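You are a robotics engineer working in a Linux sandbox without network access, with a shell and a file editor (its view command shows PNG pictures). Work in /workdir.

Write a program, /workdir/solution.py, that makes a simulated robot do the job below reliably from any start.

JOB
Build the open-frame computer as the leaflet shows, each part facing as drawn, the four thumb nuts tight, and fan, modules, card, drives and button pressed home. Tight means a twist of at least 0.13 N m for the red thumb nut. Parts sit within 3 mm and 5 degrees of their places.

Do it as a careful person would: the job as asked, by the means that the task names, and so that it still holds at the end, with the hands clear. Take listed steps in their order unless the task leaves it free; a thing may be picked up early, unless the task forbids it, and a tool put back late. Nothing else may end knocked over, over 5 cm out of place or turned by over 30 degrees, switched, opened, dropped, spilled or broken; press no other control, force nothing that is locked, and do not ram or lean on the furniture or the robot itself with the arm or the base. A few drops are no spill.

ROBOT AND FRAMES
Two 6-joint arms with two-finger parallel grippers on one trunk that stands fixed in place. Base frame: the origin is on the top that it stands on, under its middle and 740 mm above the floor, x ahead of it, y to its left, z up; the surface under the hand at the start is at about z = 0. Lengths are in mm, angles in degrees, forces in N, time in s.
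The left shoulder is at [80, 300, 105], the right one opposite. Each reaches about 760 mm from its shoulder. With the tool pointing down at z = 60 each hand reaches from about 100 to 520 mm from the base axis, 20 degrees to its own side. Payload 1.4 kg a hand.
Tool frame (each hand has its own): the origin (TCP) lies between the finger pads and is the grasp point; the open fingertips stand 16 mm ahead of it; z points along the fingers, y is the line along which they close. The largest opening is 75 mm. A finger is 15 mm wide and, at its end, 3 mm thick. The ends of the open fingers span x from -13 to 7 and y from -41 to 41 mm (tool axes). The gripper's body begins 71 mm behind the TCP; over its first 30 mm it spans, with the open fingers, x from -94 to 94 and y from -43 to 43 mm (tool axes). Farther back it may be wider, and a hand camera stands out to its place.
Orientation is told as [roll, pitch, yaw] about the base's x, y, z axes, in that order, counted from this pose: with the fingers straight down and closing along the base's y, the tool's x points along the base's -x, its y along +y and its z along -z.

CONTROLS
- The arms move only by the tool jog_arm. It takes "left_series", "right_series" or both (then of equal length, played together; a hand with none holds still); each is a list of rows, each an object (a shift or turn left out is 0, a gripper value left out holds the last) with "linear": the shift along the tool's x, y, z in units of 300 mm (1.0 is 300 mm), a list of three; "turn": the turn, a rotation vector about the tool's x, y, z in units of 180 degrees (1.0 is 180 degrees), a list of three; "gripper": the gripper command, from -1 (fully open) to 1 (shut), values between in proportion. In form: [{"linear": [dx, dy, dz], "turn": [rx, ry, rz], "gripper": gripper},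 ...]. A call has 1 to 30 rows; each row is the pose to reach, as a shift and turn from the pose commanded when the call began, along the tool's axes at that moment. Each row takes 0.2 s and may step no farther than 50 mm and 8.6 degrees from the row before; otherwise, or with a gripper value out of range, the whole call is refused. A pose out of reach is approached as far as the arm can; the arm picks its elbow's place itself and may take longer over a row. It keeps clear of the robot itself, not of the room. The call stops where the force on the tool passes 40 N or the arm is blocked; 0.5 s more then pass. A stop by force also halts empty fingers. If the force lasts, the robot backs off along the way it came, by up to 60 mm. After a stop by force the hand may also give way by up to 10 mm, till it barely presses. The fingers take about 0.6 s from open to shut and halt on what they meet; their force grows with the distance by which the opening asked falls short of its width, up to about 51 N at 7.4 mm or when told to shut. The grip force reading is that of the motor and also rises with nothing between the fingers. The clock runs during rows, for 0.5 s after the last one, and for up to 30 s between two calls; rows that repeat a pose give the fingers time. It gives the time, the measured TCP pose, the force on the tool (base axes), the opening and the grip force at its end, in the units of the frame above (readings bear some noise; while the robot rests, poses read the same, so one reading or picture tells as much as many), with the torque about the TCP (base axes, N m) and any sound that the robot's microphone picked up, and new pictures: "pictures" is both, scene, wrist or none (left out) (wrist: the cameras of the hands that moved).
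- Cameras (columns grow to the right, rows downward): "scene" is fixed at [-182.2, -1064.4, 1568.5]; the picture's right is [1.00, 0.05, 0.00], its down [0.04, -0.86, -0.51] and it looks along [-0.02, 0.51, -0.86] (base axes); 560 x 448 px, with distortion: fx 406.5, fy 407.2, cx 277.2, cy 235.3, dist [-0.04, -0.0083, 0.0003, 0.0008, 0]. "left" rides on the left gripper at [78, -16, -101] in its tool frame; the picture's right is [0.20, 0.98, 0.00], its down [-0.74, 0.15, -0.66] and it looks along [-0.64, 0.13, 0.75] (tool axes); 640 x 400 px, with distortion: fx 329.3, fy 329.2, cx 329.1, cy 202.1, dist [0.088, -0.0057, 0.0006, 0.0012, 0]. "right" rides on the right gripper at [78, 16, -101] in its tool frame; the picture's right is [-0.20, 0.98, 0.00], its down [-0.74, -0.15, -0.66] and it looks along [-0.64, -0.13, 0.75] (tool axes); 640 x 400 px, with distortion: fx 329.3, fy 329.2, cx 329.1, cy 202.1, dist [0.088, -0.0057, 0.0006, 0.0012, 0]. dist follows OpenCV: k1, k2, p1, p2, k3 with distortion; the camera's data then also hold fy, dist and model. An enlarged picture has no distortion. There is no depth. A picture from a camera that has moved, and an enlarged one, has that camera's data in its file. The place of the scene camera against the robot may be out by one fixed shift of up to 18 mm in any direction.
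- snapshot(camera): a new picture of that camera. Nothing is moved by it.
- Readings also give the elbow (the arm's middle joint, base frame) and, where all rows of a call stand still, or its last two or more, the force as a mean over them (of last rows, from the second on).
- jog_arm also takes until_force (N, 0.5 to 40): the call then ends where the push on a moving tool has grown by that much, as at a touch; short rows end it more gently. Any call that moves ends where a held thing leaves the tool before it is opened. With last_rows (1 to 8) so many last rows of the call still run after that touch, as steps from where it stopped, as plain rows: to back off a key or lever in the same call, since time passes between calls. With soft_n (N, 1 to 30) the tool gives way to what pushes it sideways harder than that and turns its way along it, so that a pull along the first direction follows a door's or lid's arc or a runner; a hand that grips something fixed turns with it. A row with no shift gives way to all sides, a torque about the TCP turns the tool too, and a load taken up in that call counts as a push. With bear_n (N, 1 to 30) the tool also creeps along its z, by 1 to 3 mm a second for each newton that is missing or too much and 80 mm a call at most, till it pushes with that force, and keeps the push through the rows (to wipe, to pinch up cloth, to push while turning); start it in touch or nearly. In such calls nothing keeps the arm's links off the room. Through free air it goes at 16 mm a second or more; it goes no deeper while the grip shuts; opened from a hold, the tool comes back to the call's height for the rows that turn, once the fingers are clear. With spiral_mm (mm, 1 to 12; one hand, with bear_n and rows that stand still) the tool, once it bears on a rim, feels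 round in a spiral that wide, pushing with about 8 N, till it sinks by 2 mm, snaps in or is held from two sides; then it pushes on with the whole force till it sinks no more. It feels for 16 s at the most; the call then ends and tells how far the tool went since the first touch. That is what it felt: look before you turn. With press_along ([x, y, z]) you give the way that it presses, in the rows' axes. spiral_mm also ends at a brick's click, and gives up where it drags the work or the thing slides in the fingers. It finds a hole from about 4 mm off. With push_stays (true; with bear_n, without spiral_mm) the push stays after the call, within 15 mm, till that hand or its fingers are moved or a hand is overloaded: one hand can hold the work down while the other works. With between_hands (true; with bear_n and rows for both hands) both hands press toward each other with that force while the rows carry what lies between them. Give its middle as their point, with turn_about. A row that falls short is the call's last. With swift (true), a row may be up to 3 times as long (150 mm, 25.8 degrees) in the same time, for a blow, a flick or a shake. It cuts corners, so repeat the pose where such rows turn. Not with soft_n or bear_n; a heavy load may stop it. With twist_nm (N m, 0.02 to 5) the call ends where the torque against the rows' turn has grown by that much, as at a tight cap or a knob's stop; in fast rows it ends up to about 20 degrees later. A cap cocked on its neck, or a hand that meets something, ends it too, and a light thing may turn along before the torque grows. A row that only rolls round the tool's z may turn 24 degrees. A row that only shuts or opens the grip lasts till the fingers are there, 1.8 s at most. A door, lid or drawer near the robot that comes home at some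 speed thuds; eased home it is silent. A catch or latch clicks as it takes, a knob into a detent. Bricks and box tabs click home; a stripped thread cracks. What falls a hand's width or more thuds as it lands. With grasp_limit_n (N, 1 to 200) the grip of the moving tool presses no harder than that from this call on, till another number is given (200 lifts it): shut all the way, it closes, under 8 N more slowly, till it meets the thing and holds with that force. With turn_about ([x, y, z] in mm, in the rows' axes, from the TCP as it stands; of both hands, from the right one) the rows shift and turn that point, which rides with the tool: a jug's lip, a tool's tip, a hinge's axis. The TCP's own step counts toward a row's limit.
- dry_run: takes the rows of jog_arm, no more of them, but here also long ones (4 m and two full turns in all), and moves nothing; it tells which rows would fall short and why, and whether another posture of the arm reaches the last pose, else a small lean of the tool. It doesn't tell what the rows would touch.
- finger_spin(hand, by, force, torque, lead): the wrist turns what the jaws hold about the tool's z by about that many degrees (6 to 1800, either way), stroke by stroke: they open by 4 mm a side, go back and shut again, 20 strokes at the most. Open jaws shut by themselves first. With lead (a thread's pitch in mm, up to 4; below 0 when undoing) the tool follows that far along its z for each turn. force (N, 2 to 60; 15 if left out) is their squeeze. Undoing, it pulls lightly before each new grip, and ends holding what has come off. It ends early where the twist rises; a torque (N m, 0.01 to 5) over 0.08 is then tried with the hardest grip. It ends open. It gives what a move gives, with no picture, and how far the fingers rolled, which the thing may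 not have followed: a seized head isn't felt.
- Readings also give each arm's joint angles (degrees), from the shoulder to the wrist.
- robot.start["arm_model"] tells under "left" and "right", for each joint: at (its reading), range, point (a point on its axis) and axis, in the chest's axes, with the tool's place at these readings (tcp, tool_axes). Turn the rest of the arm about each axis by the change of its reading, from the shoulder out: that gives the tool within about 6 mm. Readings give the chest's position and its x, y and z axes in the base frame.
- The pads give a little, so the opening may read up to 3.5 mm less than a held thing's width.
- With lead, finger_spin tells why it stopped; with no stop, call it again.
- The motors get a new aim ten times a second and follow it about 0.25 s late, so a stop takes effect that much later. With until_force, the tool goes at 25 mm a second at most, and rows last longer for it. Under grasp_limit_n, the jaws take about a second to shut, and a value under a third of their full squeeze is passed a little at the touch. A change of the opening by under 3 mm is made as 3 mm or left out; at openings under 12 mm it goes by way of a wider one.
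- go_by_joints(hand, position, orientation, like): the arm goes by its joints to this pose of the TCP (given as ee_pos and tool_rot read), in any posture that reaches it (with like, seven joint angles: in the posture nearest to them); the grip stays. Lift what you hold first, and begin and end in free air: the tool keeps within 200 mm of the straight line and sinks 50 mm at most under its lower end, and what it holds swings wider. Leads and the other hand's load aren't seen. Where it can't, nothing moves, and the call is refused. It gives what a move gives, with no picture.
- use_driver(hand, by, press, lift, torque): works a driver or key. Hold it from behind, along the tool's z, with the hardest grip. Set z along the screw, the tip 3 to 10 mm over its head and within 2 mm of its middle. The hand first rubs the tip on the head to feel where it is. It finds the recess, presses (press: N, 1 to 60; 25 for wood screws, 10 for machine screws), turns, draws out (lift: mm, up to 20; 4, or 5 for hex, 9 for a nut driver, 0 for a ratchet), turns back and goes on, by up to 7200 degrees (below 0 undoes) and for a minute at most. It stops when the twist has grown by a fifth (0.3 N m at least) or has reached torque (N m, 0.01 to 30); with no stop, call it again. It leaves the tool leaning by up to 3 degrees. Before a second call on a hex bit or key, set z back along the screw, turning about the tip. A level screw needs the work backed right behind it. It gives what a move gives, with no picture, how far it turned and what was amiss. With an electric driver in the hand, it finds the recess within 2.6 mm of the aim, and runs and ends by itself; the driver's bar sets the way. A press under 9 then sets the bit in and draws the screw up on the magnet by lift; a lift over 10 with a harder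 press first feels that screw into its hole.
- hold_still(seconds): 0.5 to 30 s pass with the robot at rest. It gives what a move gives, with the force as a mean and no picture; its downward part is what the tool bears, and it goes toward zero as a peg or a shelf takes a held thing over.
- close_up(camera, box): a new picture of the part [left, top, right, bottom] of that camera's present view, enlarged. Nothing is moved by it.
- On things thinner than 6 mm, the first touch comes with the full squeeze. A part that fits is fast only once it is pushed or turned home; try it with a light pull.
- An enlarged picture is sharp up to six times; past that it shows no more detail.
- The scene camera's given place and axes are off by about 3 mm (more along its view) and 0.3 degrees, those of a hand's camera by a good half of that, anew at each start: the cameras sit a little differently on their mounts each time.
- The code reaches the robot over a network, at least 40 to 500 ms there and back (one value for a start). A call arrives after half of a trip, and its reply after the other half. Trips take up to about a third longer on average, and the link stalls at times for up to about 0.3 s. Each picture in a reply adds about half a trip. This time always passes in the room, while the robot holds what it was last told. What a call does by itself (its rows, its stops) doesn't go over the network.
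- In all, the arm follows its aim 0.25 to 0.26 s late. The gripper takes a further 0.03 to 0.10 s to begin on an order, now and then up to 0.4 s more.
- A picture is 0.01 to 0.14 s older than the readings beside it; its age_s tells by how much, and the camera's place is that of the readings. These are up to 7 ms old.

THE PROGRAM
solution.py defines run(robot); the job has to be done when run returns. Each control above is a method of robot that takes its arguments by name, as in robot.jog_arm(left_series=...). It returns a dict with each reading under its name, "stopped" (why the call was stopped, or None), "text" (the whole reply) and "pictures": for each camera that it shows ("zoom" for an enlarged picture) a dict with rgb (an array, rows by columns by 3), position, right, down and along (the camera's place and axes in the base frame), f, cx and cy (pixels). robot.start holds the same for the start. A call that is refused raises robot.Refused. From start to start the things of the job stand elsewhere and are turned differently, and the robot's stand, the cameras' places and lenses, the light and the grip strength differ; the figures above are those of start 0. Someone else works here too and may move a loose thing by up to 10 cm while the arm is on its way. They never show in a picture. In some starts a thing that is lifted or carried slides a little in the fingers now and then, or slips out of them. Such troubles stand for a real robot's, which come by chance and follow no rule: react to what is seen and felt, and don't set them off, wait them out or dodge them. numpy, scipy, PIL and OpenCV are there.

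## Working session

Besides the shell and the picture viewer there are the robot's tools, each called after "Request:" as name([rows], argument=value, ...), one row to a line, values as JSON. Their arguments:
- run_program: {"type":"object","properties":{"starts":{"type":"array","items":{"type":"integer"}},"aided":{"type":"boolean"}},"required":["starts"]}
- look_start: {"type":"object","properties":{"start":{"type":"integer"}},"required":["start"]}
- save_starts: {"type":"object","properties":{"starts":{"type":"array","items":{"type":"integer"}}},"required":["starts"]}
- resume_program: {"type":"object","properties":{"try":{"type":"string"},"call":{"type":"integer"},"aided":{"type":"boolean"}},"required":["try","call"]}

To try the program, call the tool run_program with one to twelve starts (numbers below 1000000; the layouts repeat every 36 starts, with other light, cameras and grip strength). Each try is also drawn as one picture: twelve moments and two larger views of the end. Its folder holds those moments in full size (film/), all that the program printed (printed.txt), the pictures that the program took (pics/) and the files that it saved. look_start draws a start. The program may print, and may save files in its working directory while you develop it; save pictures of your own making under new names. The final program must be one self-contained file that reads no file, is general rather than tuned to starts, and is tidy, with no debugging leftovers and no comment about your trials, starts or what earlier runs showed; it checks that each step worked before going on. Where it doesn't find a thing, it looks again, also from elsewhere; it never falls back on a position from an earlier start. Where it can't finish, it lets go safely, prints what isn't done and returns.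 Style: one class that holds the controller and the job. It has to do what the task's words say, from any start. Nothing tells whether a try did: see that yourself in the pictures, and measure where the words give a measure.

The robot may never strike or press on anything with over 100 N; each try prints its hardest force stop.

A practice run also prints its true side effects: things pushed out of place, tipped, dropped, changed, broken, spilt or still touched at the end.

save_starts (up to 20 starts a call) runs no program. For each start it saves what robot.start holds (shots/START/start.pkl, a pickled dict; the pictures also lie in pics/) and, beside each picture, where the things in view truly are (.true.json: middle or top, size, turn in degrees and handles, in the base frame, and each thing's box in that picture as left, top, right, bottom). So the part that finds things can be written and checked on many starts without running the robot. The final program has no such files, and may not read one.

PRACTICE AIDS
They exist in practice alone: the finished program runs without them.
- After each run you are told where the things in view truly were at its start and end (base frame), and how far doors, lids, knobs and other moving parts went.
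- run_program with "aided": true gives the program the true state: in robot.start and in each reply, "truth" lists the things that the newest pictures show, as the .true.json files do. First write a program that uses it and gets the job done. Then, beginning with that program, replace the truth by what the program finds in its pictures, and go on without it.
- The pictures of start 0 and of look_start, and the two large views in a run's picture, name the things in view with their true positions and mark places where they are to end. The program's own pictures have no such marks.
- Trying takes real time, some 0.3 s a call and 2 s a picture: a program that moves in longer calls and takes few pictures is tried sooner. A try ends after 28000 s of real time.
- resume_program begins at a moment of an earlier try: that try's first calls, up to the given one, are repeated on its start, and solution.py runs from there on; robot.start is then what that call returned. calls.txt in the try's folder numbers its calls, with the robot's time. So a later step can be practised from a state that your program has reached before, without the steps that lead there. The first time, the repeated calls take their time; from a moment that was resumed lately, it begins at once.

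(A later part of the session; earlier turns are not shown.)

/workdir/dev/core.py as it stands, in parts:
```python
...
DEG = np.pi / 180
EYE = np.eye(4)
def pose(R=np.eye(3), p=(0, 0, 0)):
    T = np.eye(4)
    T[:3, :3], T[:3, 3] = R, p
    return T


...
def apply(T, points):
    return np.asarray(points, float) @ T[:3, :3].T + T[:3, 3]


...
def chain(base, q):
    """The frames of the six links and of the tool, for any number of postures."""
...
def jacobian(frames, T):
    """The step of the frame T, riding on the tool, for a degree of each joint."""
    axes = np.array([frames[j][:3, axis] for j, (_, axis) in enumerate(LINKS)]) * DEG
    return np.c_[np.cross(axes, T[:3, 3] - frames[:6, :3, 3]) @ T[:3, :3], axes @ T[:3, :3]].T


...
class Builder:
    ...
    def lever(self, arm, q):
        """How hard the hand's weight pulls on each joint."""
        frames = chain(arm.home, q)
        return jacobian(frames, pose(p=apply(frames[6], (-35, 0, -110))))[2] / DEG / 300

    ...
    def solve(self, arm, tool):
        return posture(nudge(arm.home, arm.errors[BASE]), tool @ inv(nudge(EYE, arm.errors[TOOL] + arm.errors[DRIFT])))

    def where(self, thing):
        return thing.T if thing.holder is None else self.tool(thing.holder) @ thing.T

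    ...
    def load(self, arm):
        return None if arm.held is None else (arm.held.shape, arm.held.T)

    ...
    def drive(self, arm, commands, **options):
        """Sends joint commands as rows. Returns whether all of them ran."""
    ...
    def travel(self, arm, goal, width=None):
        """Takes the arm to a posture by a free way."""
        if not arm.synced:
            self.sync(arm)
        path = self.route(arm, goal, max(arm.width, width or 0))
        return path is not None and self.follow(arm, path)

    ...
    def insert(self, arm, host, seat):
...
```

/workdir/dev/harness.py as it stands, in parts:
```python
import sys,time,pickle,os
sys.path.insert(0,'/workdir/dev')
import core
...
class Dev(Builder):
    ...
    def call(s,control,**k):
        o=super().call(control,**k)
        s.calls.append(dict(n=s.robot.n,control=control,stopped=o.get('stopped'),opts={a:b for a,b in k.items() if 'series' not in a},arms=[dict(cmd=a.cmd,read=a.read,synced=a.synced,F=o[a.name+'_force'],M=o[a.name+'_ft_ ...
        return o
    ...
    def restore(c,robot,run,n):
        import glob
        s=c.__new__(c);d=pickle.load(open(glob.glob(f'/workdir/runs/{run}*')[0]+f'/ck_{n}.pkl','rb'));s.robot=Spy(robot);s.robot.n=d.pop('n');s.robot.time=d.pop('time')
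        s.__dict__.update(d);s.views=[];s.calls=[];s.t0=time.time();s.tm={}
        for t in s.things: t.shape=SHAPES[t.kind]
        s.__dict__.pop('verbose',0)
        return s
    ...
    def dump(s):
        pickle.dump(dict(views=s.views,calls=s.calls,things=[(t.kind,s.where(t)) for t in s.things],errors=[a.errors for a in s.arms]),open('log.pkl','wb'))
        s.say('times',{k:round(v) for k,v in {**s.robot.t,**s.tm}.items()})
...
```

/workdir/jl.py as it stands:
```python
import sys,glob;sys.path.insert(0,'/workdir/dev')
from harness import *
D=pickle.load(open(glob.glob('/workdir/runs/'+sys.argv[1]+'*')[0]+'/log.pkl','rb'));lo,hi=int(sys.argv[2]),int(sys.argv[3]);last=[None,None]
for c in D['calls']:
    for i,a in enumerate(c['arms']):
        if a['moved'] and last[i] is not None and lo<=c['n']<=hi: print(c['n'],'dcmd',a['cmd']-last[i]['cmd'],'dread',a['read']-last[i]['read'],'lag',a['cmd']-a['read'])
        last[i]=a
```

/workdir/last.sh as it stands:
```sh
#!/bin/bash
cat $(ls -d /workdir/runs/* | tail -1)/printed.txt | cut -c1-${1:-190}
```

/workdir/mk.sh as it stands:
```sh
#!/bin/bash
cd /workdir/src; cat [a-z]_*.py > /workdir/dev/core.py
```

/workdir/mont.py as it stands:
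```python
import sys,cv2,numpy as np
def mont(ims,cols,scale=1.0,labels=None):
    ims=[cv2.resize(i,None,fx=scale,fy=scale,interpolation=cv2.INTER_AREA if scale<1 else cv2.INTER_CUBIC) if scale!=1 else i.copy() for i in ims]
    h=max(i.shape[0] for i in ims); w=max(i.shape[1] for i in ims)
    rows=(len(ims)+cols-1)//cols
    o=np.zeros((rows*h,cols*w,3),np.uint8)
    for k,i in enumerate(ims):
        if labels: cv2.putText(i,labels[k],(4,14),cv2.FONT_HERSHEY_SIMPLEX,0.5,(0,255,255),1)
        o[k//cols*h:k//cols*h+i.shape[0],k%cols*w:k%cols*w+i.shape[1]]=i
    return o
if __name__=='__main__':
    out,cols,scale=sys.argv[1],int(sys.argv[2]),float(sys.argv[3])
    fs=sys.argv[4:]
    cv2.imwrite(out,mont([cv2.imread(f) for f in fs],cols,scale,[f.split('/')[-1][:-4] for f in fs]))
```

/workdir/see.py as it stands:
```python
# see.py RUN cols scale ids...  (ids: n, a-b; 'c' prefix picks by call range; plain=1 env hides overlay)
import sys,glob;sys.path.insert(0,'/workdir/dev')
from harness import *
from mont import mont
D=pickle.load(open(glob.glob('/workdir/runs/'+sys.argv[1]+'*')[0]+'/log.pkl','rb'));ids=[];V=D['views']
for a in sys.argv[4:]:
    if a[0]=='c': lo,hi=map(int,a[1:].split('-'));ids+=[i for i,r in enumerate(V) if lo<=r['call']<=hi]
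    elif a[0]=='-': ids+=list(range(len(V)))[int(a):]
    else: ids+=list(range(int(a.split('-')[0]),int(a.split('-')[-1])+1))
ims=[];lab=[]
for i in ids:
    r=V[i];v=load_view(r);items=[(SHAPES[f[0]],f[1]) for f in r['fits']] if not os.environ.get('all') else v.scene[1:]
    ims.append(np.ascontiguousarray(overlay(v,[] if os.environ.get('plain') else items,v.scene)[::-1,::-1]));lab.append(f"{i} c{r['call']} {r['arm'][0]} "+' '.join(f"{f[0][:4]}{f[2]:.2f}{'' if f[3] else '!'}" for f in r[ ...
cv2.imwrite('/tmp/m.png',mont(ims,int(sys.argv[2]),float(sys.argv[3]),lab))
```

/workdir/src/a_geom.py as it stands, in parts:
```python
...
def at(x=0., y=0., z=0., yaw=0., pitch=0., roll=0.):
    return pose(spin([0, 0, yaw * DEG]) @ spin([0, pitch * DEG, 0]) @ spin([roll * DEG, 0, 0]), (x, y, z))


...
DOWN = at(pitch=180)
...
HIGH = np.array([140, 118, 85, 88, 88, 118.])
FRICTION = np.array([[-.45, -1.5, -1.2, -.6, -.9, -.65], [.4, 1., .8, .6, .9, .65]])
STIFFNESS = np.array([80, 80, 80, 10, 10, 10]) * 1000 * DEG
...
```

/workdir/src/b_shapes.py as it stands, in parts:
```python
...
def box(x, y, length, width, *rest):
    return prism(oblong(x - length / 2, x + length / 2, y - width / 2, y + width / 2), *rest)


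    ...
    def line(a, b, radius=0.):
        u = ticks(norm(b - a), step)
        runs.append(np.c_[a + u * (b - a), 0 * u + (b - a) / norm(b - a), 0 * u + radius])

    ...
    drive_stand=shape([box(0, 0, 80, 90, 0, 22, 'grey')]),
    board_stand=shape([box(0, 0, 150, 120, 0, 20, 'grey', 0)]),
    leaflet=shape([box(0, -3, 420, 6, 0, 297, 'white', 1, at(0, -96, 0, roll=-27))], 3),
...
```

Request:
resume_program(try="013_start21", call=145, aided=true)

```text
start 21: the program ran to its end; ended at 407 s after 101 calls; force stops 0; side effects: none; picture: runs/014_start21/film.png
truly, at the start (base frame, mm): open frame middle [304.0, 52.0, 23.0], turned -88.0 degrees; green motherboard middle [305.0, 353.0, 36.0], turned -89.0 degrees; white spacer middle [496.0, -165.0, 8.0], turned 57.0 degrees; white spacer middle [415.0, -162.0, 8.0], turned 138.0 degrees; red thumb nut middle [393.0, -204.0, 10.0], turned -73.0 degrees; red thumb nut middle [389.0, -319.0, 10.0], turned -37.0 degrees; heat sink fan middle [272.0, 607.0, 8.0], turned 88.0 degrees; ram module middle [529.0, 335.0, 21.0], turned -121.0 degrees; ram module middle [562.0, 315.0, 21.0], turned -121.0 degrees; graphics card middle [280.0, -466.0, 42.0], turned -117.0 degrees; solid-state drive middle [409.0, 527.0, 54.0], turned -111.0 degrees; solid-state drive middle [423.0, 565.0, 54.0], turned -111.0 degrees; start button middle [483.0, -120.0, 12.0], turned 91.0 degrees; module stand middle [546.0, 325.0, 5.0], turned -121.0 degrees; card stand middle [283.0, -469.0, 8.0], turned -117.0 degrees; drive stand middle [416.0, 546.0, 11.0], turned -111.0 degrees
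truly, at the end (base frame, mm): open frame middle [304.0, 52.0, 23.0], turned -88.0 degrees; green motherboard middle [300.0, 105.0, 55.0], turned -89.0 degrees; heat sink middle [179.0, -282.0, 18.0], turned 96.0 degrees; red thumb nut middle [435.0, 70.0, 10.0], turned -36.0 degrees; red thumb nut middle [393.0, -204.0, 10.0], turned -73.0 degrees; red thumb nut middle [95.0, -135.0, 10.0], turned 21.0 degrees; red thumb nut middle [389.0, -319.0, 10.0], turned -37.0 degrees; heat sink fan middle [272.0, 607.0, 8.0], turned 88.0 degrees; ram module middle [529.0, 335.0, 21.0], turned -121.0 degrees; ram module middle [562.0, 315.0, 21.0], turned -121.0 degrees; graphics card middle [280.0, -466.0, 42.0], turned -117.0 degrees; solid-state drive middle [409.0, 527.0, 54.0], turned -111.0 degrees; solid-state drive middle [423.0, 565.0, 54.0], turned -111.0 degrees; card stand middle [283.0, -469.0, 8.0], turned -117.0 degrees; computer leaflet middle [632.0, 10.0, 133.0], turned -90.0 degrees; motherboard rest middle [305.0, 353.0, 10.0], turned -89.0 degrees
 seen spacer [ 0.87 -0.1   5.41  0.53 -0.75  0.35] F [-4.7, -6.0, -1.3] w 11.8 v17
[200 340s 34r]   down spacer [-0.38  1.49  3.16 -0.19 -0.07 -0.06] F [0.8, 0.3, 1.8] w 11.8 v17
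[201 342s 36r]   pressed spacer [-0.49  2.25  1.42 -0.15  0.12 -0.16] F [1.5, 0.1, 6.0] w 11.8 v17
[203 343s 37r]   seen spacer [-0.2   0.4   0.74 -0.25  0.14 -0.22] F [0.3, -0.8, 1.2] w 11.8 v18
[206 346s 38r]   released spacer [ 0.09 -0.05  0.62 -0.17 -0.28 -0.22] F [3.1, 6.1, -0.1] w 28.7 v19
[206 346s 38r] truth [array([-146.85,   77.32,    0.77,  165.2 ,   -0.03,    0.08]), array([41.24, 77.42,  0.6 , 77.2 ,  0.08,  0.03]), array([-146.68,  -76.76,    0.96,  -43.8 ,   -0.01,   -0.09])]
[206 346s 38r] CHECKPOINT spacers
[206 346s 38r] PLAN board [(1.61, 2, 'left')] 0.0 [ 12.44  63.8   21.36   0.   -10.     0.  ]
[222 375s 47r]    settle True 6 [-0.41  0.72 -1.4  -0.15 -0.03  0.08] -> [-0.84  0.66 -0.18 -0.19 -0.21  0.99]
[225 379s 49r] picked [-1.3   0.15 -0.31  0.93 -0.25 -0.14] 42.8
    v24 board score 0.19 n 278 sur 2 step [-0.09  0.14 -0.29  0.07 -0.03  0.01] BAD
    v25 board score 0.19 n 280 sur 2 step [-0.16  0.21 -0.19  0.02 -0.09 -0.04] BAD
[229 388s 54r]   hover board [-1.05  0.56 -3.78 -0.03  0.39  0.21] F [3.9, -2.0, -1.0] w 42.7 v25
    v26 board score 0.21 n 278 sur 2 step [-0.16  0.15 -0.23 -0.02 -0.02  0.01] BAD
[230 388s 55r]   seen board [-0.53  0.3  -3.48 -0.15  0.42  0.11] F [3.9, -2.0, -1.0] w 42.7 v26
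[238 398s 60r]    settle False 8 [-0.53  0.3  -1.98 -0.15  0.42  0.11] -> [-1.71 -0.36 -0.23  0.22  0.26  0.14]
[238 398s 60r]   settled board [-1.71 -0.36 -0.23  0.22  0.26  0.14] F [3.0, -0.5, -2.6] w 42.7 v26
    v27 board score 0.21 n 279 sur 3 step [-0.07  0.15 -0.31 -0.11 -0.11  0.02] BAD
[239 398s 61r]   seen board [-0.96 -0.66 -0.13  0.18  0.09  0.02] F [3.0, -0.5, -2.6] w 42.7 v27
[240 400s 62r]   down board [-1.14 -1.8  11.88 -0.17 -0.02 -0.1 ] F [3.6, -0.8, 11.1] w 42.7 v27
[241 402s 63r]   pressed board [-0.95 -2.19 11.82 -0.2   0.05 -0.08] F [3.5, -0.1, 16.3] w 42.7 v27
    v28 board score 0.22 n 280 sur 3 step [-0.09  0.19 -0.18 -0.07 -0.17 -0.01] BAD
[243 403s 65r]   seen board [-0.52 -1.81 11.73 -0.17  0.05 -0.22] F [2.9, -0.5, 11.4] w 42.7 v28
[246 407s 67r]   released board [-0.95 -1.61  8.67  0.09 -4.1  -0.57] F [-0.6, -0.2, -3.2] w 54.7 v29
[246 407s 67r] truth [array([-53.33,  -1.53,  25.35,  -0.81,   0.05,  -0.06])]
[246 407s 67r] CHECKPOINT board
[246 407s 67r] times {'jog_arm': 45, 'snapshot': 3, 'close_up': 10, 'route': 1, 'fit': 6}
```

```bash
cd /workdir; ./last.sh | head -32; python see.py 014 3 .72 20 21 22 23 24 25 27 28 29
```

```text
[145 255s 1r] PLAN spacer [(1.74, 3, 'right'), (0.61, 110, 'left')] 0.6 [  0.  -0.  20. 120.  -0.   0.]
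[156 276s 7r] picked [-0.76  0.03  0.5   0.   -0.31  0.04] 11.3
    v4 spacer score 0.23 n 57 sur 1 step [ 0.06  0.11 -0.1  -0.09  0.27  0.  ] BAD
    v5 spacer score 0.24 n 78 sur 0 step [-0.07 -0.05 -0.05 -0.26  0.24  0.  ] BAD
[160 283s 10r]   hover spacer [-1.1   0.7   0.13  0.06  0.18  0.08] F [0.7, 0.3, 1.9] w 11.3 v5
    v6 spacer score 0.32 n 63 sur 0 step [-0.07 -0.02 -0.08 -0.22  0.14  0.  ] BAD
[161 283s 11r]   seen spacer [-0.62  0.26  0.57  0.03  0.14  0.06] F [0.7, 0.3, 1.9] w 11.3 v6
[163 286s 12r]    settle True 2 [-0.62  0.26  2.07  0.03  0.14  0.06] -> [-0.15  0.05  0.41 -0.04 -0.25 -0.93]
[163 286s 12r]   settled spacer [-0.15  0.05  0.41 -0.04 -0.25 -0.93] F [2.2, -1.3, -0.1] w 11.3 v6
    v7 spacer score 0.29 n 72 sur 0 step [-0.05 -0.03 -0.04 -0.19  0.15  0.  ] BAD
[164 286s 12r]   seen spacer [ 0.07 -0.14  0.59 -0.07 -0.4  -0.99] F [2.2, -1.3, -0.1] w 11.3 v7
[165 289s 13r]   down spacer [ 0.9  -1.77 18.25 -0.11 -0.09 -0.69] F [1.2, -0.1, 21.4] w 11.3 v7
[166 291s 14r]   pressed spacer [ 0.48 -1.34  1.16 -0.3  -0.12 -0.32] F [1.3, 0.4, 9.4] w 11.2 v7
    v8 spacer score 0.36 n 62 sur 4 step [-0.32  0.29  0.19 -0.04  0.28 -0.  ] BAD
[168 292s 15r]   seen spacer [ 0.82 -1.68  1.06 -0.42 -0.12 -0.43] F [1.1, 1.6, 6.7] w 11.2 v8
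[171 296s 17r]   released spacer [ 0.89 -1.8   1.29 -0.39 -0.1  -0.43] F [0.6, 1.5, -2.5] w 29.2 v9
[171 296s 17r] truth [array([222.66, 185.79, -15.77, 145.22,  -0.01,   0.1 ]), array([41.23, 77.39,  0.58, 77.22,  0.09,  0.04]), array([-146.65,  -76.85,    1.01,  -43.78,   -0.01,   -0.1 ]
[171 296s 17r] PLAN spacer [(2.9, 2, 'right')] 0.3 [ -5.79   0.    19.89   0.   -40.     0.  ]
    v10 module score 0.18 n 68 sur 8 step [-0.37  0.53 -0.9  -0.02  0.13  0.05] BAD
    v10 module score 0.20 n 57 sur 6 step [-0.15  0.08 -0.95 -0.14  0.01  0.01] BAD
[178 311s 21r]    settle True 1 [ 5.65  2.78 -0.6  -0.48  1.06  0.53] -> [-0.16 -1.35  0.85  0.37 -0.18 -0.03]
[182 315s 23r]    settle True 2 [-1.49 -0.38 -0.95 -0.09 -0.01  0.03] -> [-0.59 -0.59 -0.76  0.03  0.1   0.11]
[185 318s 24r] picked [-0.72 -0.09 -0.3  -0.07  0.27  0.08] 11.8
    v14 fan score 0.21 n 98 sur 2 step [ 0.14 -0.16 -0.44 -0.05  0.11  0.  ] BAD
[189 327s 29r]   hover spacer [-3.95 -0.18 -4.3   0.29  0.64 -0.16] F [-0.3, 0.3, 0.6] w 11.8 v15
[190 327s 29r]   seen spacer [-3.21  0.05 -4.52  0.35  0.6  -0.17] F [-0.3, 0.3, 0.6] w 11.8 v16
[198 336s 33r]    settle False 8 [-3.21  0.05 -3.02  0.35  0.6  -0.17] -> [ 0.19  0.35  5.14  0.37 -0.55  0.31]
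[198 336s 33r]   settled spacer [ 0.19  0.35  5.14  0.37 -0.55  0.31] F [-4.7, -6.0, -1.3] w 11.8 v16
[199 336s 33r]   seen spacer [ 0.87 -0.1   5.41  0.53 -0.75  0.35] F [-4.7, -6.0, -1.3] w 11.8 v17
[200 340s 34r]   down spacer [-0.38  1.49  3.16 -0.19 -0.07 -0.06] F [0.8, 0.3, 1.8] w 11.8 v17
[201 342s 36r]   pressed spacer [-0.49  2.25  1.42 -0.15  0.12 -0.16] F [1.5, 0.1, 6.0] w 11.8 v17
[203 343s 37r]   seen spacer [-0.2   0.4   0.74 -0.25  0.14 -0.22] F [0.3, -0.8, 1.2] w 11.8 v18
```

View /tmp/m.png

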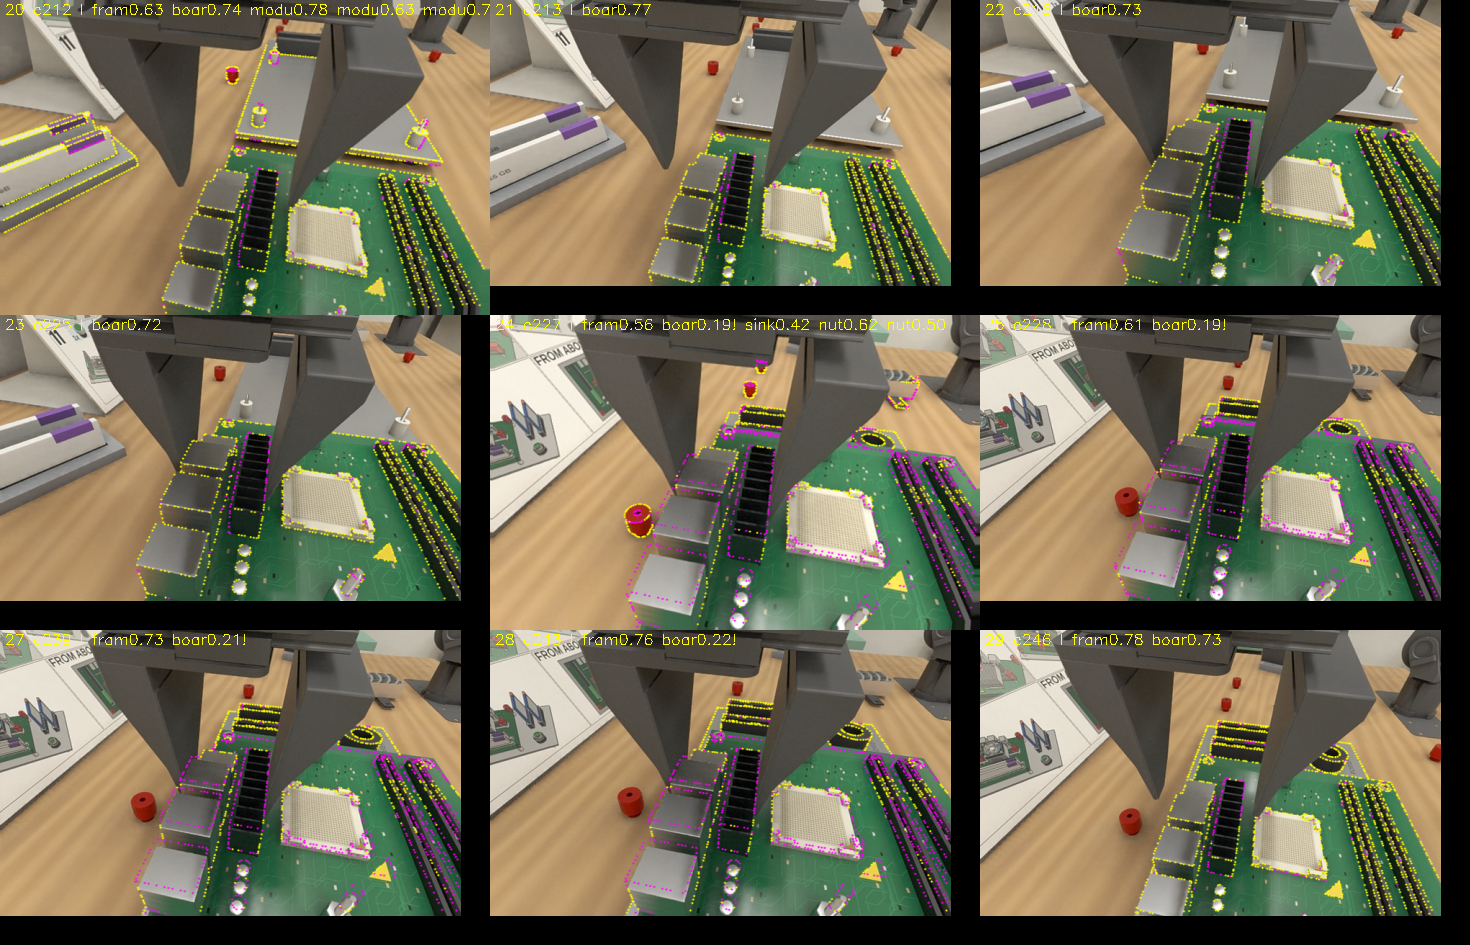

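```bash
cd /workdir; python see.py 014 3 .72 3 5 6 7 8 9; cat > lagfit.py <<'E'
import sys,glob;sys.path.insert(0,'/workdir/dev')
from harness import *
rows=[]
for pat in sys.argv[1:]:
  for d in sorted(glob.glob('/workdir/runs/'+pat+'*')):
    D=pickle.load(open(d+'/log.pkl','rb'));last=[None,None]
    for c in D['calls']:
        for i,a in enumerate(c['arms']):
            if a['moved'] and last[i] is not None and a['synced'] and not a['held']=='board':
                fr=chain(EYE,a['read']);lev=jacobian(fr,pose(p=apply(fr[6],(-35,0,-110))))[2]/DEG/300
                rows.append((d[-7:],i,a['read']-last[i]['read'],a['cmd']-a['read'],lev,a['read']))
            last[i]=a
import matplotlib;matplotlib.use('Agg');import matplotlib.pyplot as P
fig,ax=P.subplots(2,3,figsize=(15,8));keys=sorted({r[:2] for r in rows})
for j in range(6):
    for key in keys:
        R=[r for r in rows if r[:2]==key and abs(r[2][j])>1 and abs(r[3][j])<2.5]
        ax.flat[j].plot([r[4][j] if j in(1,2,3) else r[2][j] for r in R],[r[3][j] for r in R],'.',label=str(key))
    ax.flat[j].grid()
ax.flat[0].legend(fontsize=6);P.tight_layout();P.savefig('/tmp/p.png',dpi=80)
E
python lagfit.py 011 013 014
```

```text
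Traceback (most recent call last):
  File "/workdir/lagfit.py", line 13, in <module>
    import matplotlib;matplotlib.use('Agg');import matplotlib.pyplot as P
    ^^^^^^^^^^^^^^^^^
ModuleNotFoundError: No module named 'matplotlib'
```

View /tmp/m.png

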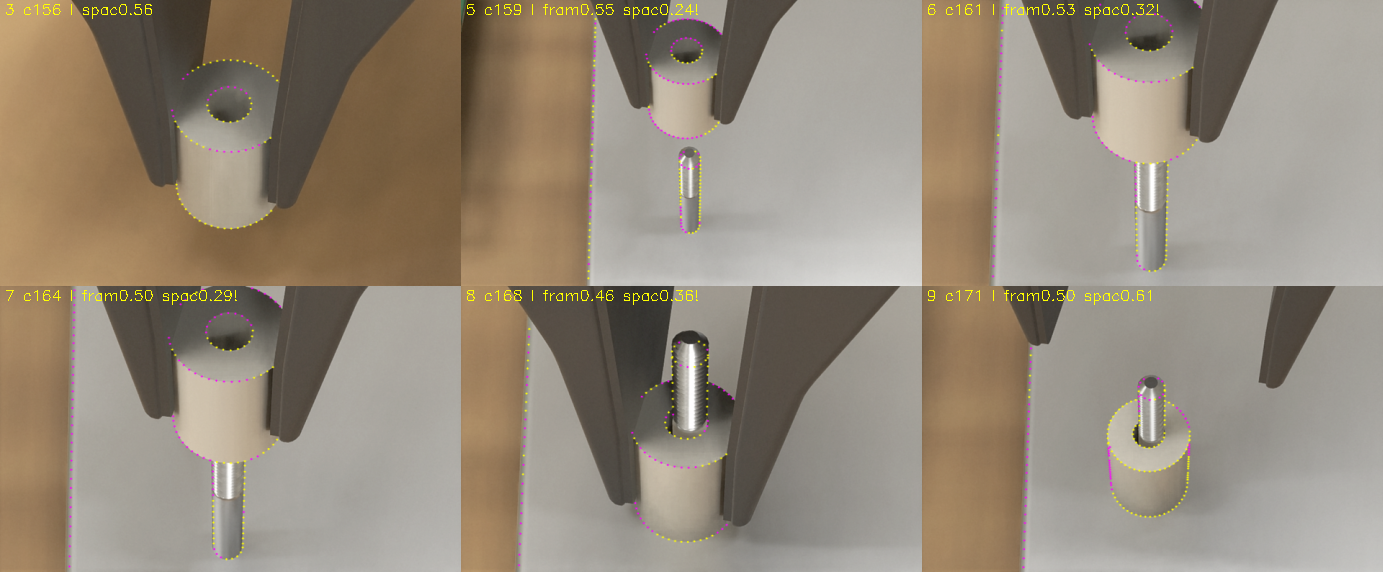

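```bash
cd /workdir; cat > dev/plot.py <<'E'
import numpy as np,cv2
COL=[(0,0,220),(0,150,0),(220,0,0),(0,160,220),(200,0,200),(160,160,0),(0,0,0),(120,120,120),(0,80,130),(255,130,130),(130,0,60),(0,220,130)]
def panel(series,title='',W=440,H=330,line=False):
    im=np.full((H,W,3),255,np.uint8);A=np.concatenate([np.array(s,float).reshape(-1,2) for s in series]);lo,hi=A.min(0),A.max(0);hi=hi+1e-6
    f=lambda p:(int(35+(p[0]-lo[0])/(hi[0]-lo[0])*(W-45)),int(H-20-(p[1]-lo[1])/(hi[1]-lo[1])*(H-40)))
    for ax in(0,1):
        st=10**np.floor(np.log10((hi-lo)[ax]/2));st*=2 if (hi-lo)[ax]/st>10 else .5 if (hi-lo)[ax]/st<4 else 1
        for v in np.arange(np.ceil(lo[ax]/st)*st,hi[ax],st):
            a,b=lo.copy(),hi.copy();a[ax]=b[ax]=v;cv2.line(im,f(a),f(b),(220,220,220));p=f(a);cv2.putText(im,f'{v:.3g}',(p[0]-10,H-5) if ax==0 else (1,p[1]+4),0,.35,(0,0,0))
    for k,s in enumerate(series):
        for i,p in enumerate(s):
            cv2.circle(im,f(p),2,COL[k%12],-1)
            if line and i: cv2.line(im,f(s[i-1]),f(p),COL[k%12])
    cv2.putText(im,title,(40,13),0,.45,(0,0,0));return im
def show(ps,cols=3):
    ps=ps+[np.full_like(ps[0],255)]*(-len(ps)%cols);cv2.imwrite('/tmp/p.png',np.vstack([np.hstack(ps[i:i+cols]) for i in range(0,len(ps),cols)]))
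E
python - <<'E'
s=open('/workdir/lagfit.py').read();s=s[:s.index('import matplotlib')]
s+='''from plot import *
keys=sorted({r[:2] for r in rows})
show([panel([[(r[4][j] if j in(1,2,3) else r[2][j],r[3][j]) for r in rows if r[:2]==key and abs(r[2][j])>1 and abs(r[3][j])<2.5] for key in keys],f'joint {j}') for j in range(6)])
'''
open('/workdir/lagfit.py','w').write(s)
E
python lagfit.py 011 013 014
```

```text
(no output)
```

View /tmp/p.png

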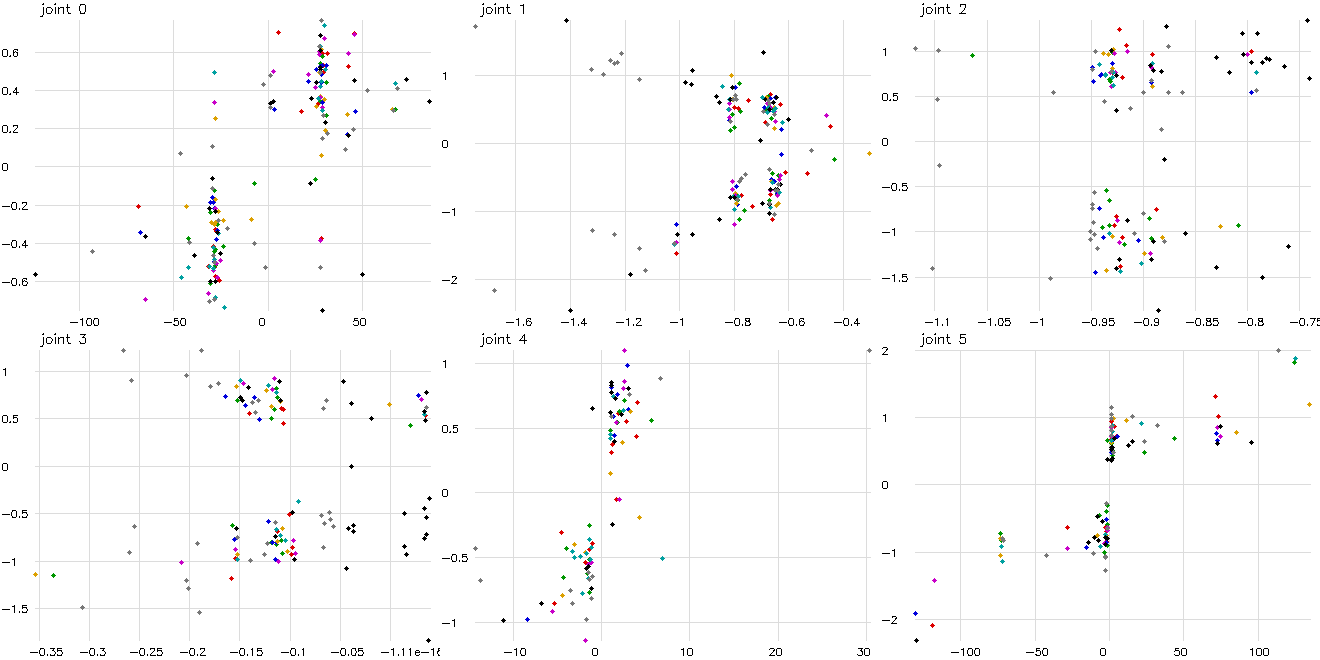

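```bash
cd /workdir; python jl.py 014 222 240; python - <<'E'
import sys,glob;sys.path.insert(0,'/workdir/dev')
from harness import *
D=pickle.load(open(glob.glob('/workdir/runs/014*')[0]+'/log.pkl','rb'))
for c in D['calls']:
    if c['n'] in(224,226,229):
        a=c['arms'][0];fr=chain(EYE,a['read']);print(jacobian(fr,pose(p=apply(fr[6],(-35,0,-110))))[2]/DEG/300,a['read'],a['F'],a['M'])
for v in D['views'][-3:]:
    for t in v['truth']:
        if 'rest' in t['name']: print(t)
E
```

```text
222 dcmd [ 0.    2.48  0.    0.    1.52 -1.44] dread [-0.06  0.25  0.05 -0.13  0.2  -0.13] lag [-0.38  0.77  0.72 -0.4   0.64 -0.89]
223 dcmd [0. 0. 0. 0. 0. 0.] dread [ 0.02  0.08 -0.07  0.1   0.    0.04] lag [-0.4   0.7   0.79 -0.5   0.64 -0.93]
224 dcmd [ 0.   -3.45 -6.33  6.71  0.    0.  ] dread [-0.01 -1.   -3.28  4.42 -0.   -0.28] lag [-0.39 -1.76 -2.26  1.79  0.64 -0.65]
226 dcmd [-40.58  14.21 -19.84   0.58   1.82 -41.52] dread [-40.46  12.1  -20.32   1.02   1.75 -41.17] lag [-0.5   0.35 -1.78  1.35  0.72 -1.  ]
229 dcmd [-0.09 -2.3   5.1  -4.42  0.08 -0.1 ] dread [-0.1  -0.22  2.94 -2.97  0.31 -0.53] lag [-0.5  -1.74  0.38 -0.11  0.48 -0.57]
231 dcmd [ 0.   -0.33  0.    0.   -1.45  0.  ] dread [ 0.01  0.02  0.14 -0.07 -0.21  0.03] lag [-0.51 -2.09  0.24 -0.03 -0.76 -0.6 ]
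232 dcmd [ 0.   -0.55  0.    0.   -0.39  0.  ] dread [ 0.   -0.09  0.08 -0.05 -0.08 -0.  ] lag [-0.52 -2.55  0.16  0.02 -1.07 -0.6 ]
233 dcmd [ 0.   -0.57  0.    0.   -0.37  0.  ] dread [-0.03 -0.55  0.06  0.06 -0.04 -0.08] lag [-0.49 -2.56  0.1  -0.05 -1.4  -0.51]
234 dcmd [ 0.    0.    0.   -0.65 -0.34  1.18] dread [ 0.02 -0.05  0.06 -0.05 -0.1   0.21] lag [-0.51 -2.51  0.04 -0.65 -1.65  0.46]
235 dcmd [ 0.    0.    0.   -0.21 -0.29  0.  ] dread [-0.05  0.08 -0.08  0.06  0.08 -0.04] lag [-0.46 -2.59  0.12 -0.92 -2.02  0.5 ]
236 dcmd [ 0.    0.    0.   -0.22 -0.3   0.  ] dread [ 0.03 -0.08  0.09 -0.07 -0.08  0.02] lag [-0.49 -2.51  0.03 -1.07 -2.24  0.48]
237 dcmd [ 0.    0.    0.   -0.24 -0.32  0.  ] dread [-0.02 -0.01  0.01 -0.01  0.   -0.02] lag [-0.47 -2.5   0.03 -1.3  -2.57  0.5 ]
238 dcmd [ 0.    0.    0.   -0.26 -0.31  0.  ] dread [0. 0. 0. 0. 0. 0.] lag [-0.47 -2.5   0.03 -1.56 -2.88  0.5 ]
240 dcmd [ 0.    4.37  3.38 -2.36  2.07  0.  ] dread [-0.02  0.34  0.99 -0.88 -0.11  0.14] lag [-0.45  1.52  2.41 -3.04 -0.7   0.36]
[ 0.   -0.97 -0.8   0.02 -0.   -0.  ] [ 4.9  11.08 15.76 65.35 -9.94 91.86] [-1.3, 0.4, -6.3] [-0.08, -0.19, -0.05]
[ 0.   -1.2  -0.86 -0.02 -0.   -0.  ] [-35.56  23.19  -4.55  66.36  -8.19  50.69] [-4.9, 2.7, -5.2] [-0.11, -0.14, -0.04]
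[ 0.   -1.2  -0.85 -0.02 -0.   -0.  ] [-35.66  22.97  -1.61  63.4   -7.88  50.16] [3.9, -2.0, -1.0] [-0.07, -0.04, 0.0]
{'name': 'motherboard rest', 'centre': [305.0, 353.0, 10.0], 'size': [136.0, 140.0, 20.0], 'yaw': -89.0, 'tilt': 0, 'foot_top_z': [0.0, 20.0]}
{'name': 'motherboard rest', 'centre': [305.0, 353.0, 10.0], 'size': [136.0, 140.0, 20.0], 'yaw': -89.0, 'tilt': 0, 'foot_top_z': [0.0, 20.0]}
{'name': 'motherboard rest', 'centre': [305.0, 353.0, 10.0], 'size': [136.0, 140.0, 20.0], 'yaw': -89.0, 'tilt': 0, 'foot_top_z': [0.0, 20.0]}
```

```bash
cd /workdir; python - <<'E'
p='src/a_geom.py';s=open(p).read()
s=s.replace("FRICTION = np.array([[-.45, -1.5, -1.2, -.6, -.9, -.65], [.4, 1., .8, .6, .9, .65]])",
"FRICTION = np.array([[-.45, 0, 0, -.55, -.62, -.72], [.45, 0, 0, .55, .62, .72]])\nFRICTION_BY_LOAD = np.array([[0, -1.3, -1.25, -2.4, -2, -2], [0, .93, .9, 1.8, 2, 2]])")
open(p,'w').write(s)
p='src/b_shapes.py';s=open(p).read()
s=s.replace("box(0, 0, 150, 120, 0, 20, 'grey', 0)","box(0, 0, 136, 140, 0, 20, 'grey', 0)")
open(p,'w').write(s)
E
./mk.sh
cat > solution.py <<'E'
import sys; sys.path.insert(0,'/workdir/dev')
from harness import *
def run(robot):
    b=Dev.restore(robot,'011_start21',80);b.cheat=True;out=[]
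    try:
        a=b.arms[1];rng=np.random.default_rng(1)
        for (x,y,yaw,lean) in((300,-30,30,0),(400,0,110,-10)):
            T=at(x,y,90,yaw,lean)@DOWN
            b.travel(a,b.solve(a,T));home=a.read.copy()
            for it in range(60):
                pol=it%5
                d=rng.uniform(.1,.7,6)*np.where(rng.random(6)<.5+(home-a.read)/3,1,-1);r0=a.read.copy();l0=a.cmd-a.read
                fr=FRICTION+FRICTION_BY_LOAD*np.abs(b.lever(a,a.read));k=np.where(d>0,fr[1],fr[0]);ko=np.where(d>0,fr[0],fr[1]);c=r0+d+k
                rows=[[c]*3,[c+.5*k,c,c,c],[r0-np.sign(d)*.8+ko]*2+[c-np.sign(d)*u for u in(.8,.4,.15,0,0)],[c+.6*k,c-.6*k,c+.4*k,c-.4*k,c,c],[c+1.*k,c-.5*k,c-.5*k]][pol]
                b.drive(a,rows);r1=a.read.copy()
                b.call('hold_still',seconds=.6)
                out.append((pol,d,r1-r0,a.read-r0,l0,k))
        pickle.dump(out,open('out.pkl','wb'))
    finally: b.dump()
E
```

```text
(no output)
```

Request:
resume_program(try="011_start21", call=80, aided=true)

```text
start 21: the program ran to its end; ended at 491 s after 242 calls; force stops 0; side effects: none; picture: runs/015_start21/film.png
truly, at the start (base frame, mm): open frame middle [304.0, 52.0, 23.0], turned -88.0 degrees; green motherboard middle [305.0, 353.0, 36.0], turned -89.0 degrees; white spacer middle [496.0, -165.0, 8.0], turned 57.0 degrees; white spacer middle [415.0, -162.0, 8.0], turned 138.0 degrees; red thumb nut middle [393.0, -204.0, 10.0], turned -73.0 degrees; red thumb nut middle [389.0, -319.0, 10.0], turned -37.0 degrees; heat sink fan middle [272.0, 607.0, 8.0], turned 88.0 degrees; ram module middle [529.0, 335.0, 21.0], turned -121.0 degrees; ram module middle [562.0, 315.0, 21.0], turned -121.0 degrees; graphics card middle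 [280.0, -466.0, 42.0], turned -117.0 degrees; solid-state drive middle [409.0, 527.0, 54.0], turned -111.0 degrees; solid-state drive middle [423.0, 565.0, 54.0], turned -111.0 degrees; start button middle [483.0, -120.0, 12.0], turned 91.0 degrees; module stand middle [546.0, 325.0, 5.0], turned -121.0 degrees; card stand middle [283.0, -469.0, 8.0], turned -117.0 degrees; drive stand middle [416.0, 546.0, 11.0], turned -111.0 degrees
truly, at the end (base frame, mm): open frame middle [304.0, 52.0, 23.0], turned -88.0 degrees; green motherboard middle [305.0, 353.0, 36.0], turned -89.0 degrees; white spacer middle [174.0, 61.0, 8.0], turned -46.0 degrees; heat sink middle [179.0, -282.0, 18.0], turned 96.0 degrees; red thumb nut middle [435.0, 70.0, 10.0], turned -36.0 degrees; heat sink fan middle [272.0, 607.0, 8.0], turned 88.0 degrees; ram module middle [529.0, 335.0, 21.0], turned -121.0 degrees; ram module middle [562.0, 315.0, 21.0], turned -121.0 degrees; graphics card middle [280.0, -466.0, 42.0], turned -117.0 degrees; solid-state drive middle [409.0, 527.0, 54.0], turned -111.0 degrees; solid-state drive middle [423.0, 565.0, 54.0], turned -111.0 degrees; computer leaflet middle [632.0, 10.0, 133.0], turned -90.0 degrees; motherboard rest middle [305.0, 353.0, 10.0], turned -89.0 degrees; drive stand middle [416.0, 546.0, 11.0], turned -111.0 degrees; module stand middle [546.0, 325.0, 5.0], turned -121.0 degrees
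[322 491s 66r] times {'jog_arm': 39, 'hold_still': 27, 'route': 0}
```

```bash
cd /workdir; python - <<'E'
import sys,glob;sys.path.insert(0,'/workdir/dev')
from harness import *
from plot import *
O=pickle.load(open(sorted(glob.glob('runs/015*'))[0]+'/out.pkl','rb'))
for pol in range(5):
    R=[o for o in O if o[0]==pol];e=np.array([(o[3]-o[1])*np.sign(o[1]) for o in R]);cr=np.array([(o[3]-o[2])*np.sign(o[1]) for o in R])
    print(pol,'mean',e.mean(0),'std',e.std(0),'creep',cr.mean(0),cr.std(0))
show([panel([[(o[1][j],o[3][j]) for o in O if o[0]==pol] for pol in range(5)],f'joint {j}') for j in range(6)])
E
```

```text
0 mean [ 0.07 -0.07  0.17  0.01 -0.14 -0.12] std [0.1  0.26 0.46 0.31 0.12 0.1 ] creep [0.01 0.01 0.02 0.02 0.02 0.02] [0.03 0.04 0.07 0.06 0.04 0.05]
1 mean [ 0.15  0.41  0.22  0.17 -0.04  0.01] std [0.11 0.38 0.42 0.27 0.11 0.11] creep [0.01 0.01 0.01 0.02 0.01 0.01] [0.01 0.03 0.05 0.04 0.02 0.03]
2 mean [ 0.04 -0.1   0.24 -0.02 -0.18 -0.09] std [0.1  0.24 0.49 0.26 0.12 0.15] creep [ 0.02 -0.    0.08  0.05  0.01  0.03] [0.01 0.06 0.14 0.14 0.03 0.06]
3 mean [ 0.13  0.29  0.44  0.18 -0.07 -0.03] std [0.09 0.25 0.4  0.24 0.07 0.13] creep [ 0.01  0.01 -0.01 -0.01  0.01  0.  ] [0.02 0.04 0.08 0.05 0.03 0.03]
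4 mean [ 0.11  0.4   0.6   0.04 -0.11 -0.01] std [0.12 0.41 0.68 0.29 0.09 0.11] creep [ 0.    0.   -0.01  0.   -0.    0.  ] [0.01 0.02 0.03 0.02 0.   0.02]
```

View /tmp/p.png

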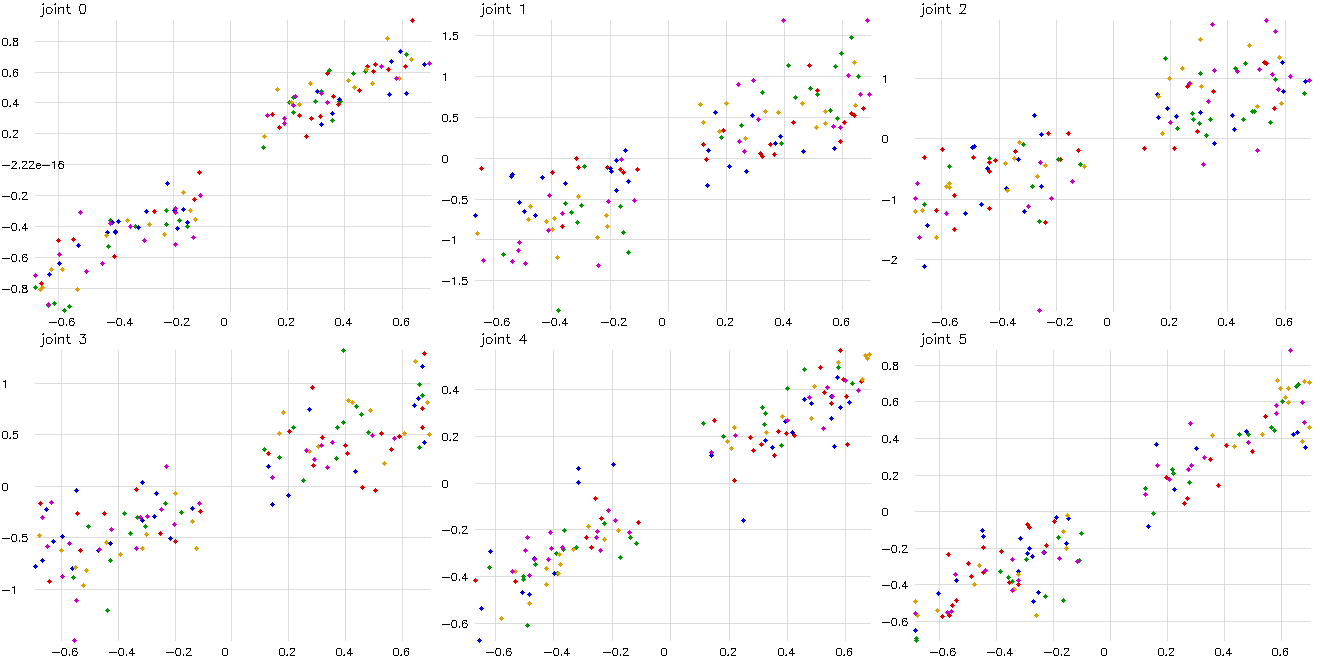

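```bash
cd /workdir; python - <<'E'
import sys,glob;sys.path.insert(0,'/workdir/dev')
from harness import *
O=pickle.load(open(sorted(glob.glob('runs/015*'))[0]+'/out.pkl','rb'))
for pol in (0,2,3):
  R=[o for o in O if o[0]==pol]
  for j in(1,2,3):
    X=np.array([np.r_[np.sign(o[1][1:4]),(o[1]+o[5]-o[4])[1:4],1] for o in R]);y=np.array([(o[3]-o[1])[j] for o in R])
    k=np.linalg.lstsq(X,y,rcond=None)[0];print(pol,j,k,y.std().round(2),(y-X@k).std().round(2))
for o in O[:60:5]: print(o[1][1:4],'got',o[3][1:4],'lag0',o[4][1:4],'lag1',(o[1]+o[5]-o[3])[1:4])
E
```

```text
0 1 [ 0.08  0.27  0.37 -0.1  -0.27 -0.35 -0.04] 0.27 0.22
0 2 [-0.08 -0.26 -0.42  0.09  0.42  0.45  0.06] 0.48 0.39
0 3 [ 0.29  0.47  0.39 -0.22 -0.39 -0.39 -0.03] 0.31 0.21
2 1 [ 0.01  0.06 -0.02 -0.06 -0.05 -0.   -0.11] 0.25 0.22
2 2 [ 0.11 -0.05  0.23  0.09  0.26 -0.21  0.08] 0.54 0.32
2 3 [ 0.12 -0.04  0.04 -0.11 -0.05 -0.03 -0.04] 0.26 0.2
3 1 [ 0.4   0.08  0.07 -0.07 -0.1  -0.04 -0.1 ] 0.37 0.17
3 2 [ 0.07  0.63 -0.11 -0.01 -0.12  0.08  0.14] 0.58 0.35
3 3 [-0.04 -0.    0.27  0.02 -0.   -0.09  0.01] 0.3 0.23
[ 0.67 -0.19  0.67] got [ 0.6  -0.34  0.57] lag0 [ 0.92 -0.48 -0.63] lag1 [ 1.24 -0.89  0.66]
[-0.1  -0.49 -0.53] got [-0.14 -0.31 -0.63] lag0 [ 0.8  -0.27 -0.3 ] lag1 [-1.61 -1.21 -0.49]
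[0.6  0.54 0.32] got [0.43 1.25 0.47] lag0 [ 0.63 -0.37  0.34] lag1 [1.34 0.03 0.41]
[ 0.37 -0.23 -0.64] got [ 0.05  0.09 -0.93] lag0 [ 0.5  -0.15  0.2 ] lag1 [ 1.47 -1.33 -0.32]
[ 0.32 -0.16  0.46] got [ 0.06  0.08 -0.01] lag0 [-0.49  0.25 -0.29] lag1 [ 1.44 -1.29  1.03]
[ 0.43 -0.43  0.4 ] got [ 0.43 -0.54  0.39] lag0 [-0.21  0.31 -0.23] lag1 [ 1.16 -0.95  0.57]
[ 0.13 -0.6   0.59] got [-0.02 -0.18  0.48] lag0 [ 0.76 -0.29 -0.33] lag1 [ 1.32 -1.46  0.67]
[-0.36  0.35  0.52] got [-0.83  0.79  0.51] lag0 [ 0.42 -0.47 -0.11] lag1 [-1.18  0.32  0.57]
[ 0.35  0.26 -0.11] got [ 0.17  0.86 -0.24] lag0 [-0.08  0.14  0.19] lag1 [ 1.34  0.17 -0.46]
[0.64 0.53 0.51] got [ 0.52  1.27 -0.04] lag0 [-0.29  0.31 -0.13] lag1 [1.29 0.03 1.12]
[0.12 0.56 0.67] got [0.17 0.51 0.75] lag0 [ 0.76 -0.23  0.44] lag1 [1.13 0.82 0.49]
[ 0.59 -0.66 -0.2 ] got [ 0.2  -0.32 -0.53] lag0 [-0.2   0.08 -0.3 ] lag1 [ 1.54 -1.39 -0.23]
```

```bash
cd /workdir; cat > solution.py <<'E'
import sys; sys.path.insert(0,'/workdir/dev')
from harness import *
def run(robot):
    b=Dev.restore(robot,'011_start21',80);b.cheat=True;out=[]
    try:
        a=b.arms[1];rng=np.random.default_rng(1)
        for (x,y,yaw,lean) in((300,-30,30,0),(400,0,110,-10)):
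            T=at(x,y,90,yaw,lean)@DOWN
            b.travel(a,b.solve(a,T));home=a.read.copy()
            for it in range(108):
                pol=it%4;j=1+(it//4)%3
                d=rng.uniform(.1,.7,6)*np.where(rng.random(6)<.5+(home-a.read)/3,1,-1);r0=a.read.copy();l0=a.cmd-a.read
                fr=FRICTION+FRICTION_BY_LOAD*np.abs(b.lever(a,a.read));k=np.where(d>0,fr[1],fr[0]);c=r0+d+k;m=np.arange(6)==j
                rest=a.cmd if pol<2 else r0+.5*l0
                if pol%2: rows=[np.where(m,c-u*(d+.3*k),rest) for u in(1,1,.75,.5,.3,.15,0,0,0)]
                else: rows=[np.where(m,c,rest)]*3
                b.drive(a,rows);r1=a.read.copy()
                out.append((pol,j,d*m,r1-r0,l0,k))
        pickle.dump(out,open('out.pkl','wb'))
    finally: b.dump()
E
```

```text
(no output)
```

Request:
resume_program(try="011_start21", call=80, aided=true)

```text
start 21: the program ran to its end; ended at 555 s after 218 calls; force stops 0; side effects: none; picture: runs/016_start21/film.png
truly, at the start (base frame, mm): open frame middle [304.0, 52.0, 23.0], turned -88.0 degrees; green motherboard middle [305.0, 353.0, 36.0], turned -89.0 degrees; white spacer middle [496.0, -165.0, 8.0], turned 57.0 degrees; white spacer middle [415.0, -162.0, 8.0], turned 138.0 degrees; red thumb nut middle [393.0, -204.0, 10.0], turned -73.0 degrees; red thumb nut middle [389.0, -319.0, 10.0], turned -37.0 degrees; heat sink fan middle [272.0, 607.0, 8.0], turned 88.0 degrees; ram module middle [529.0, 335.0, 21.0], turned -121.0 degrees; ram module middle [562.0, 315.0, 21.0], turned -121.0 degrees; graphics card middle [280.0, -466.0, 42.0], turned -117.0 degrees; solid-state drive middle [409.0, 527.0, 54.0], turned -111.0 degrees; solid-state drive middle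 [423.0, 565.0, 54.0], turned -111.0 degrees; start button middle [483.0, -120.0, 12.0], turned 91.0 degrees; module stand middle [546.0, 325.0, 5.0], turned -121.0 degrees; card stand middle [283.0, -469.0, 8.0], turned -117.0 degrees; drive stand middle [416.0, 546.0, 11.0], turned -111.0 degrees
truly, at the end (base frame, mm): open frame middle [304.0, 52.0, 23.0], turned -88.0 degrees; green motherboard middle [305.0, 353.0, 36.0], turned -89.0 degrees; white spacer middle [174.0, 61.0, 8.0], turned -46.0 degrees; heat sink middle [179.0, -282.0, 18.0], turned 96.0 degrees; red thumb nut middle [435.0, 70.0, 10.0], turned -36.0 degrees; heat sink fan middle [272.0, 607.0, 8.0], turned 88.0 degrees; ram module middle [529.0, 335.0, 21.0], turned -121.0 degrees; ram module middle [562.0, 315.0, 21.0], turned -121.0 degrees; graphics card middle [280.0, -466.0, 42.0], turned -117.0 degrees; solid-state drive middle [409.0, 527.0, 54.0], turned -111.0 degrees; solid-state drive middle [423.0, 565.0, 54.0], turned -111.0 degrees; computer leaflet middle [632.0, 10.0, 133.0], turned -90.0 degrees; motherboard rest middle [305.0, 353.0, 10.0], turned -89.0 degrees; drive stand middle [416.0, 546.0, 11.0], turned -111.0 degrees; module stand middle [546.0, 325.0, 5.0], turned -121.0 degrees
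[298 554s 81r] times {'jog_arm': 80, 'route': 0}
```

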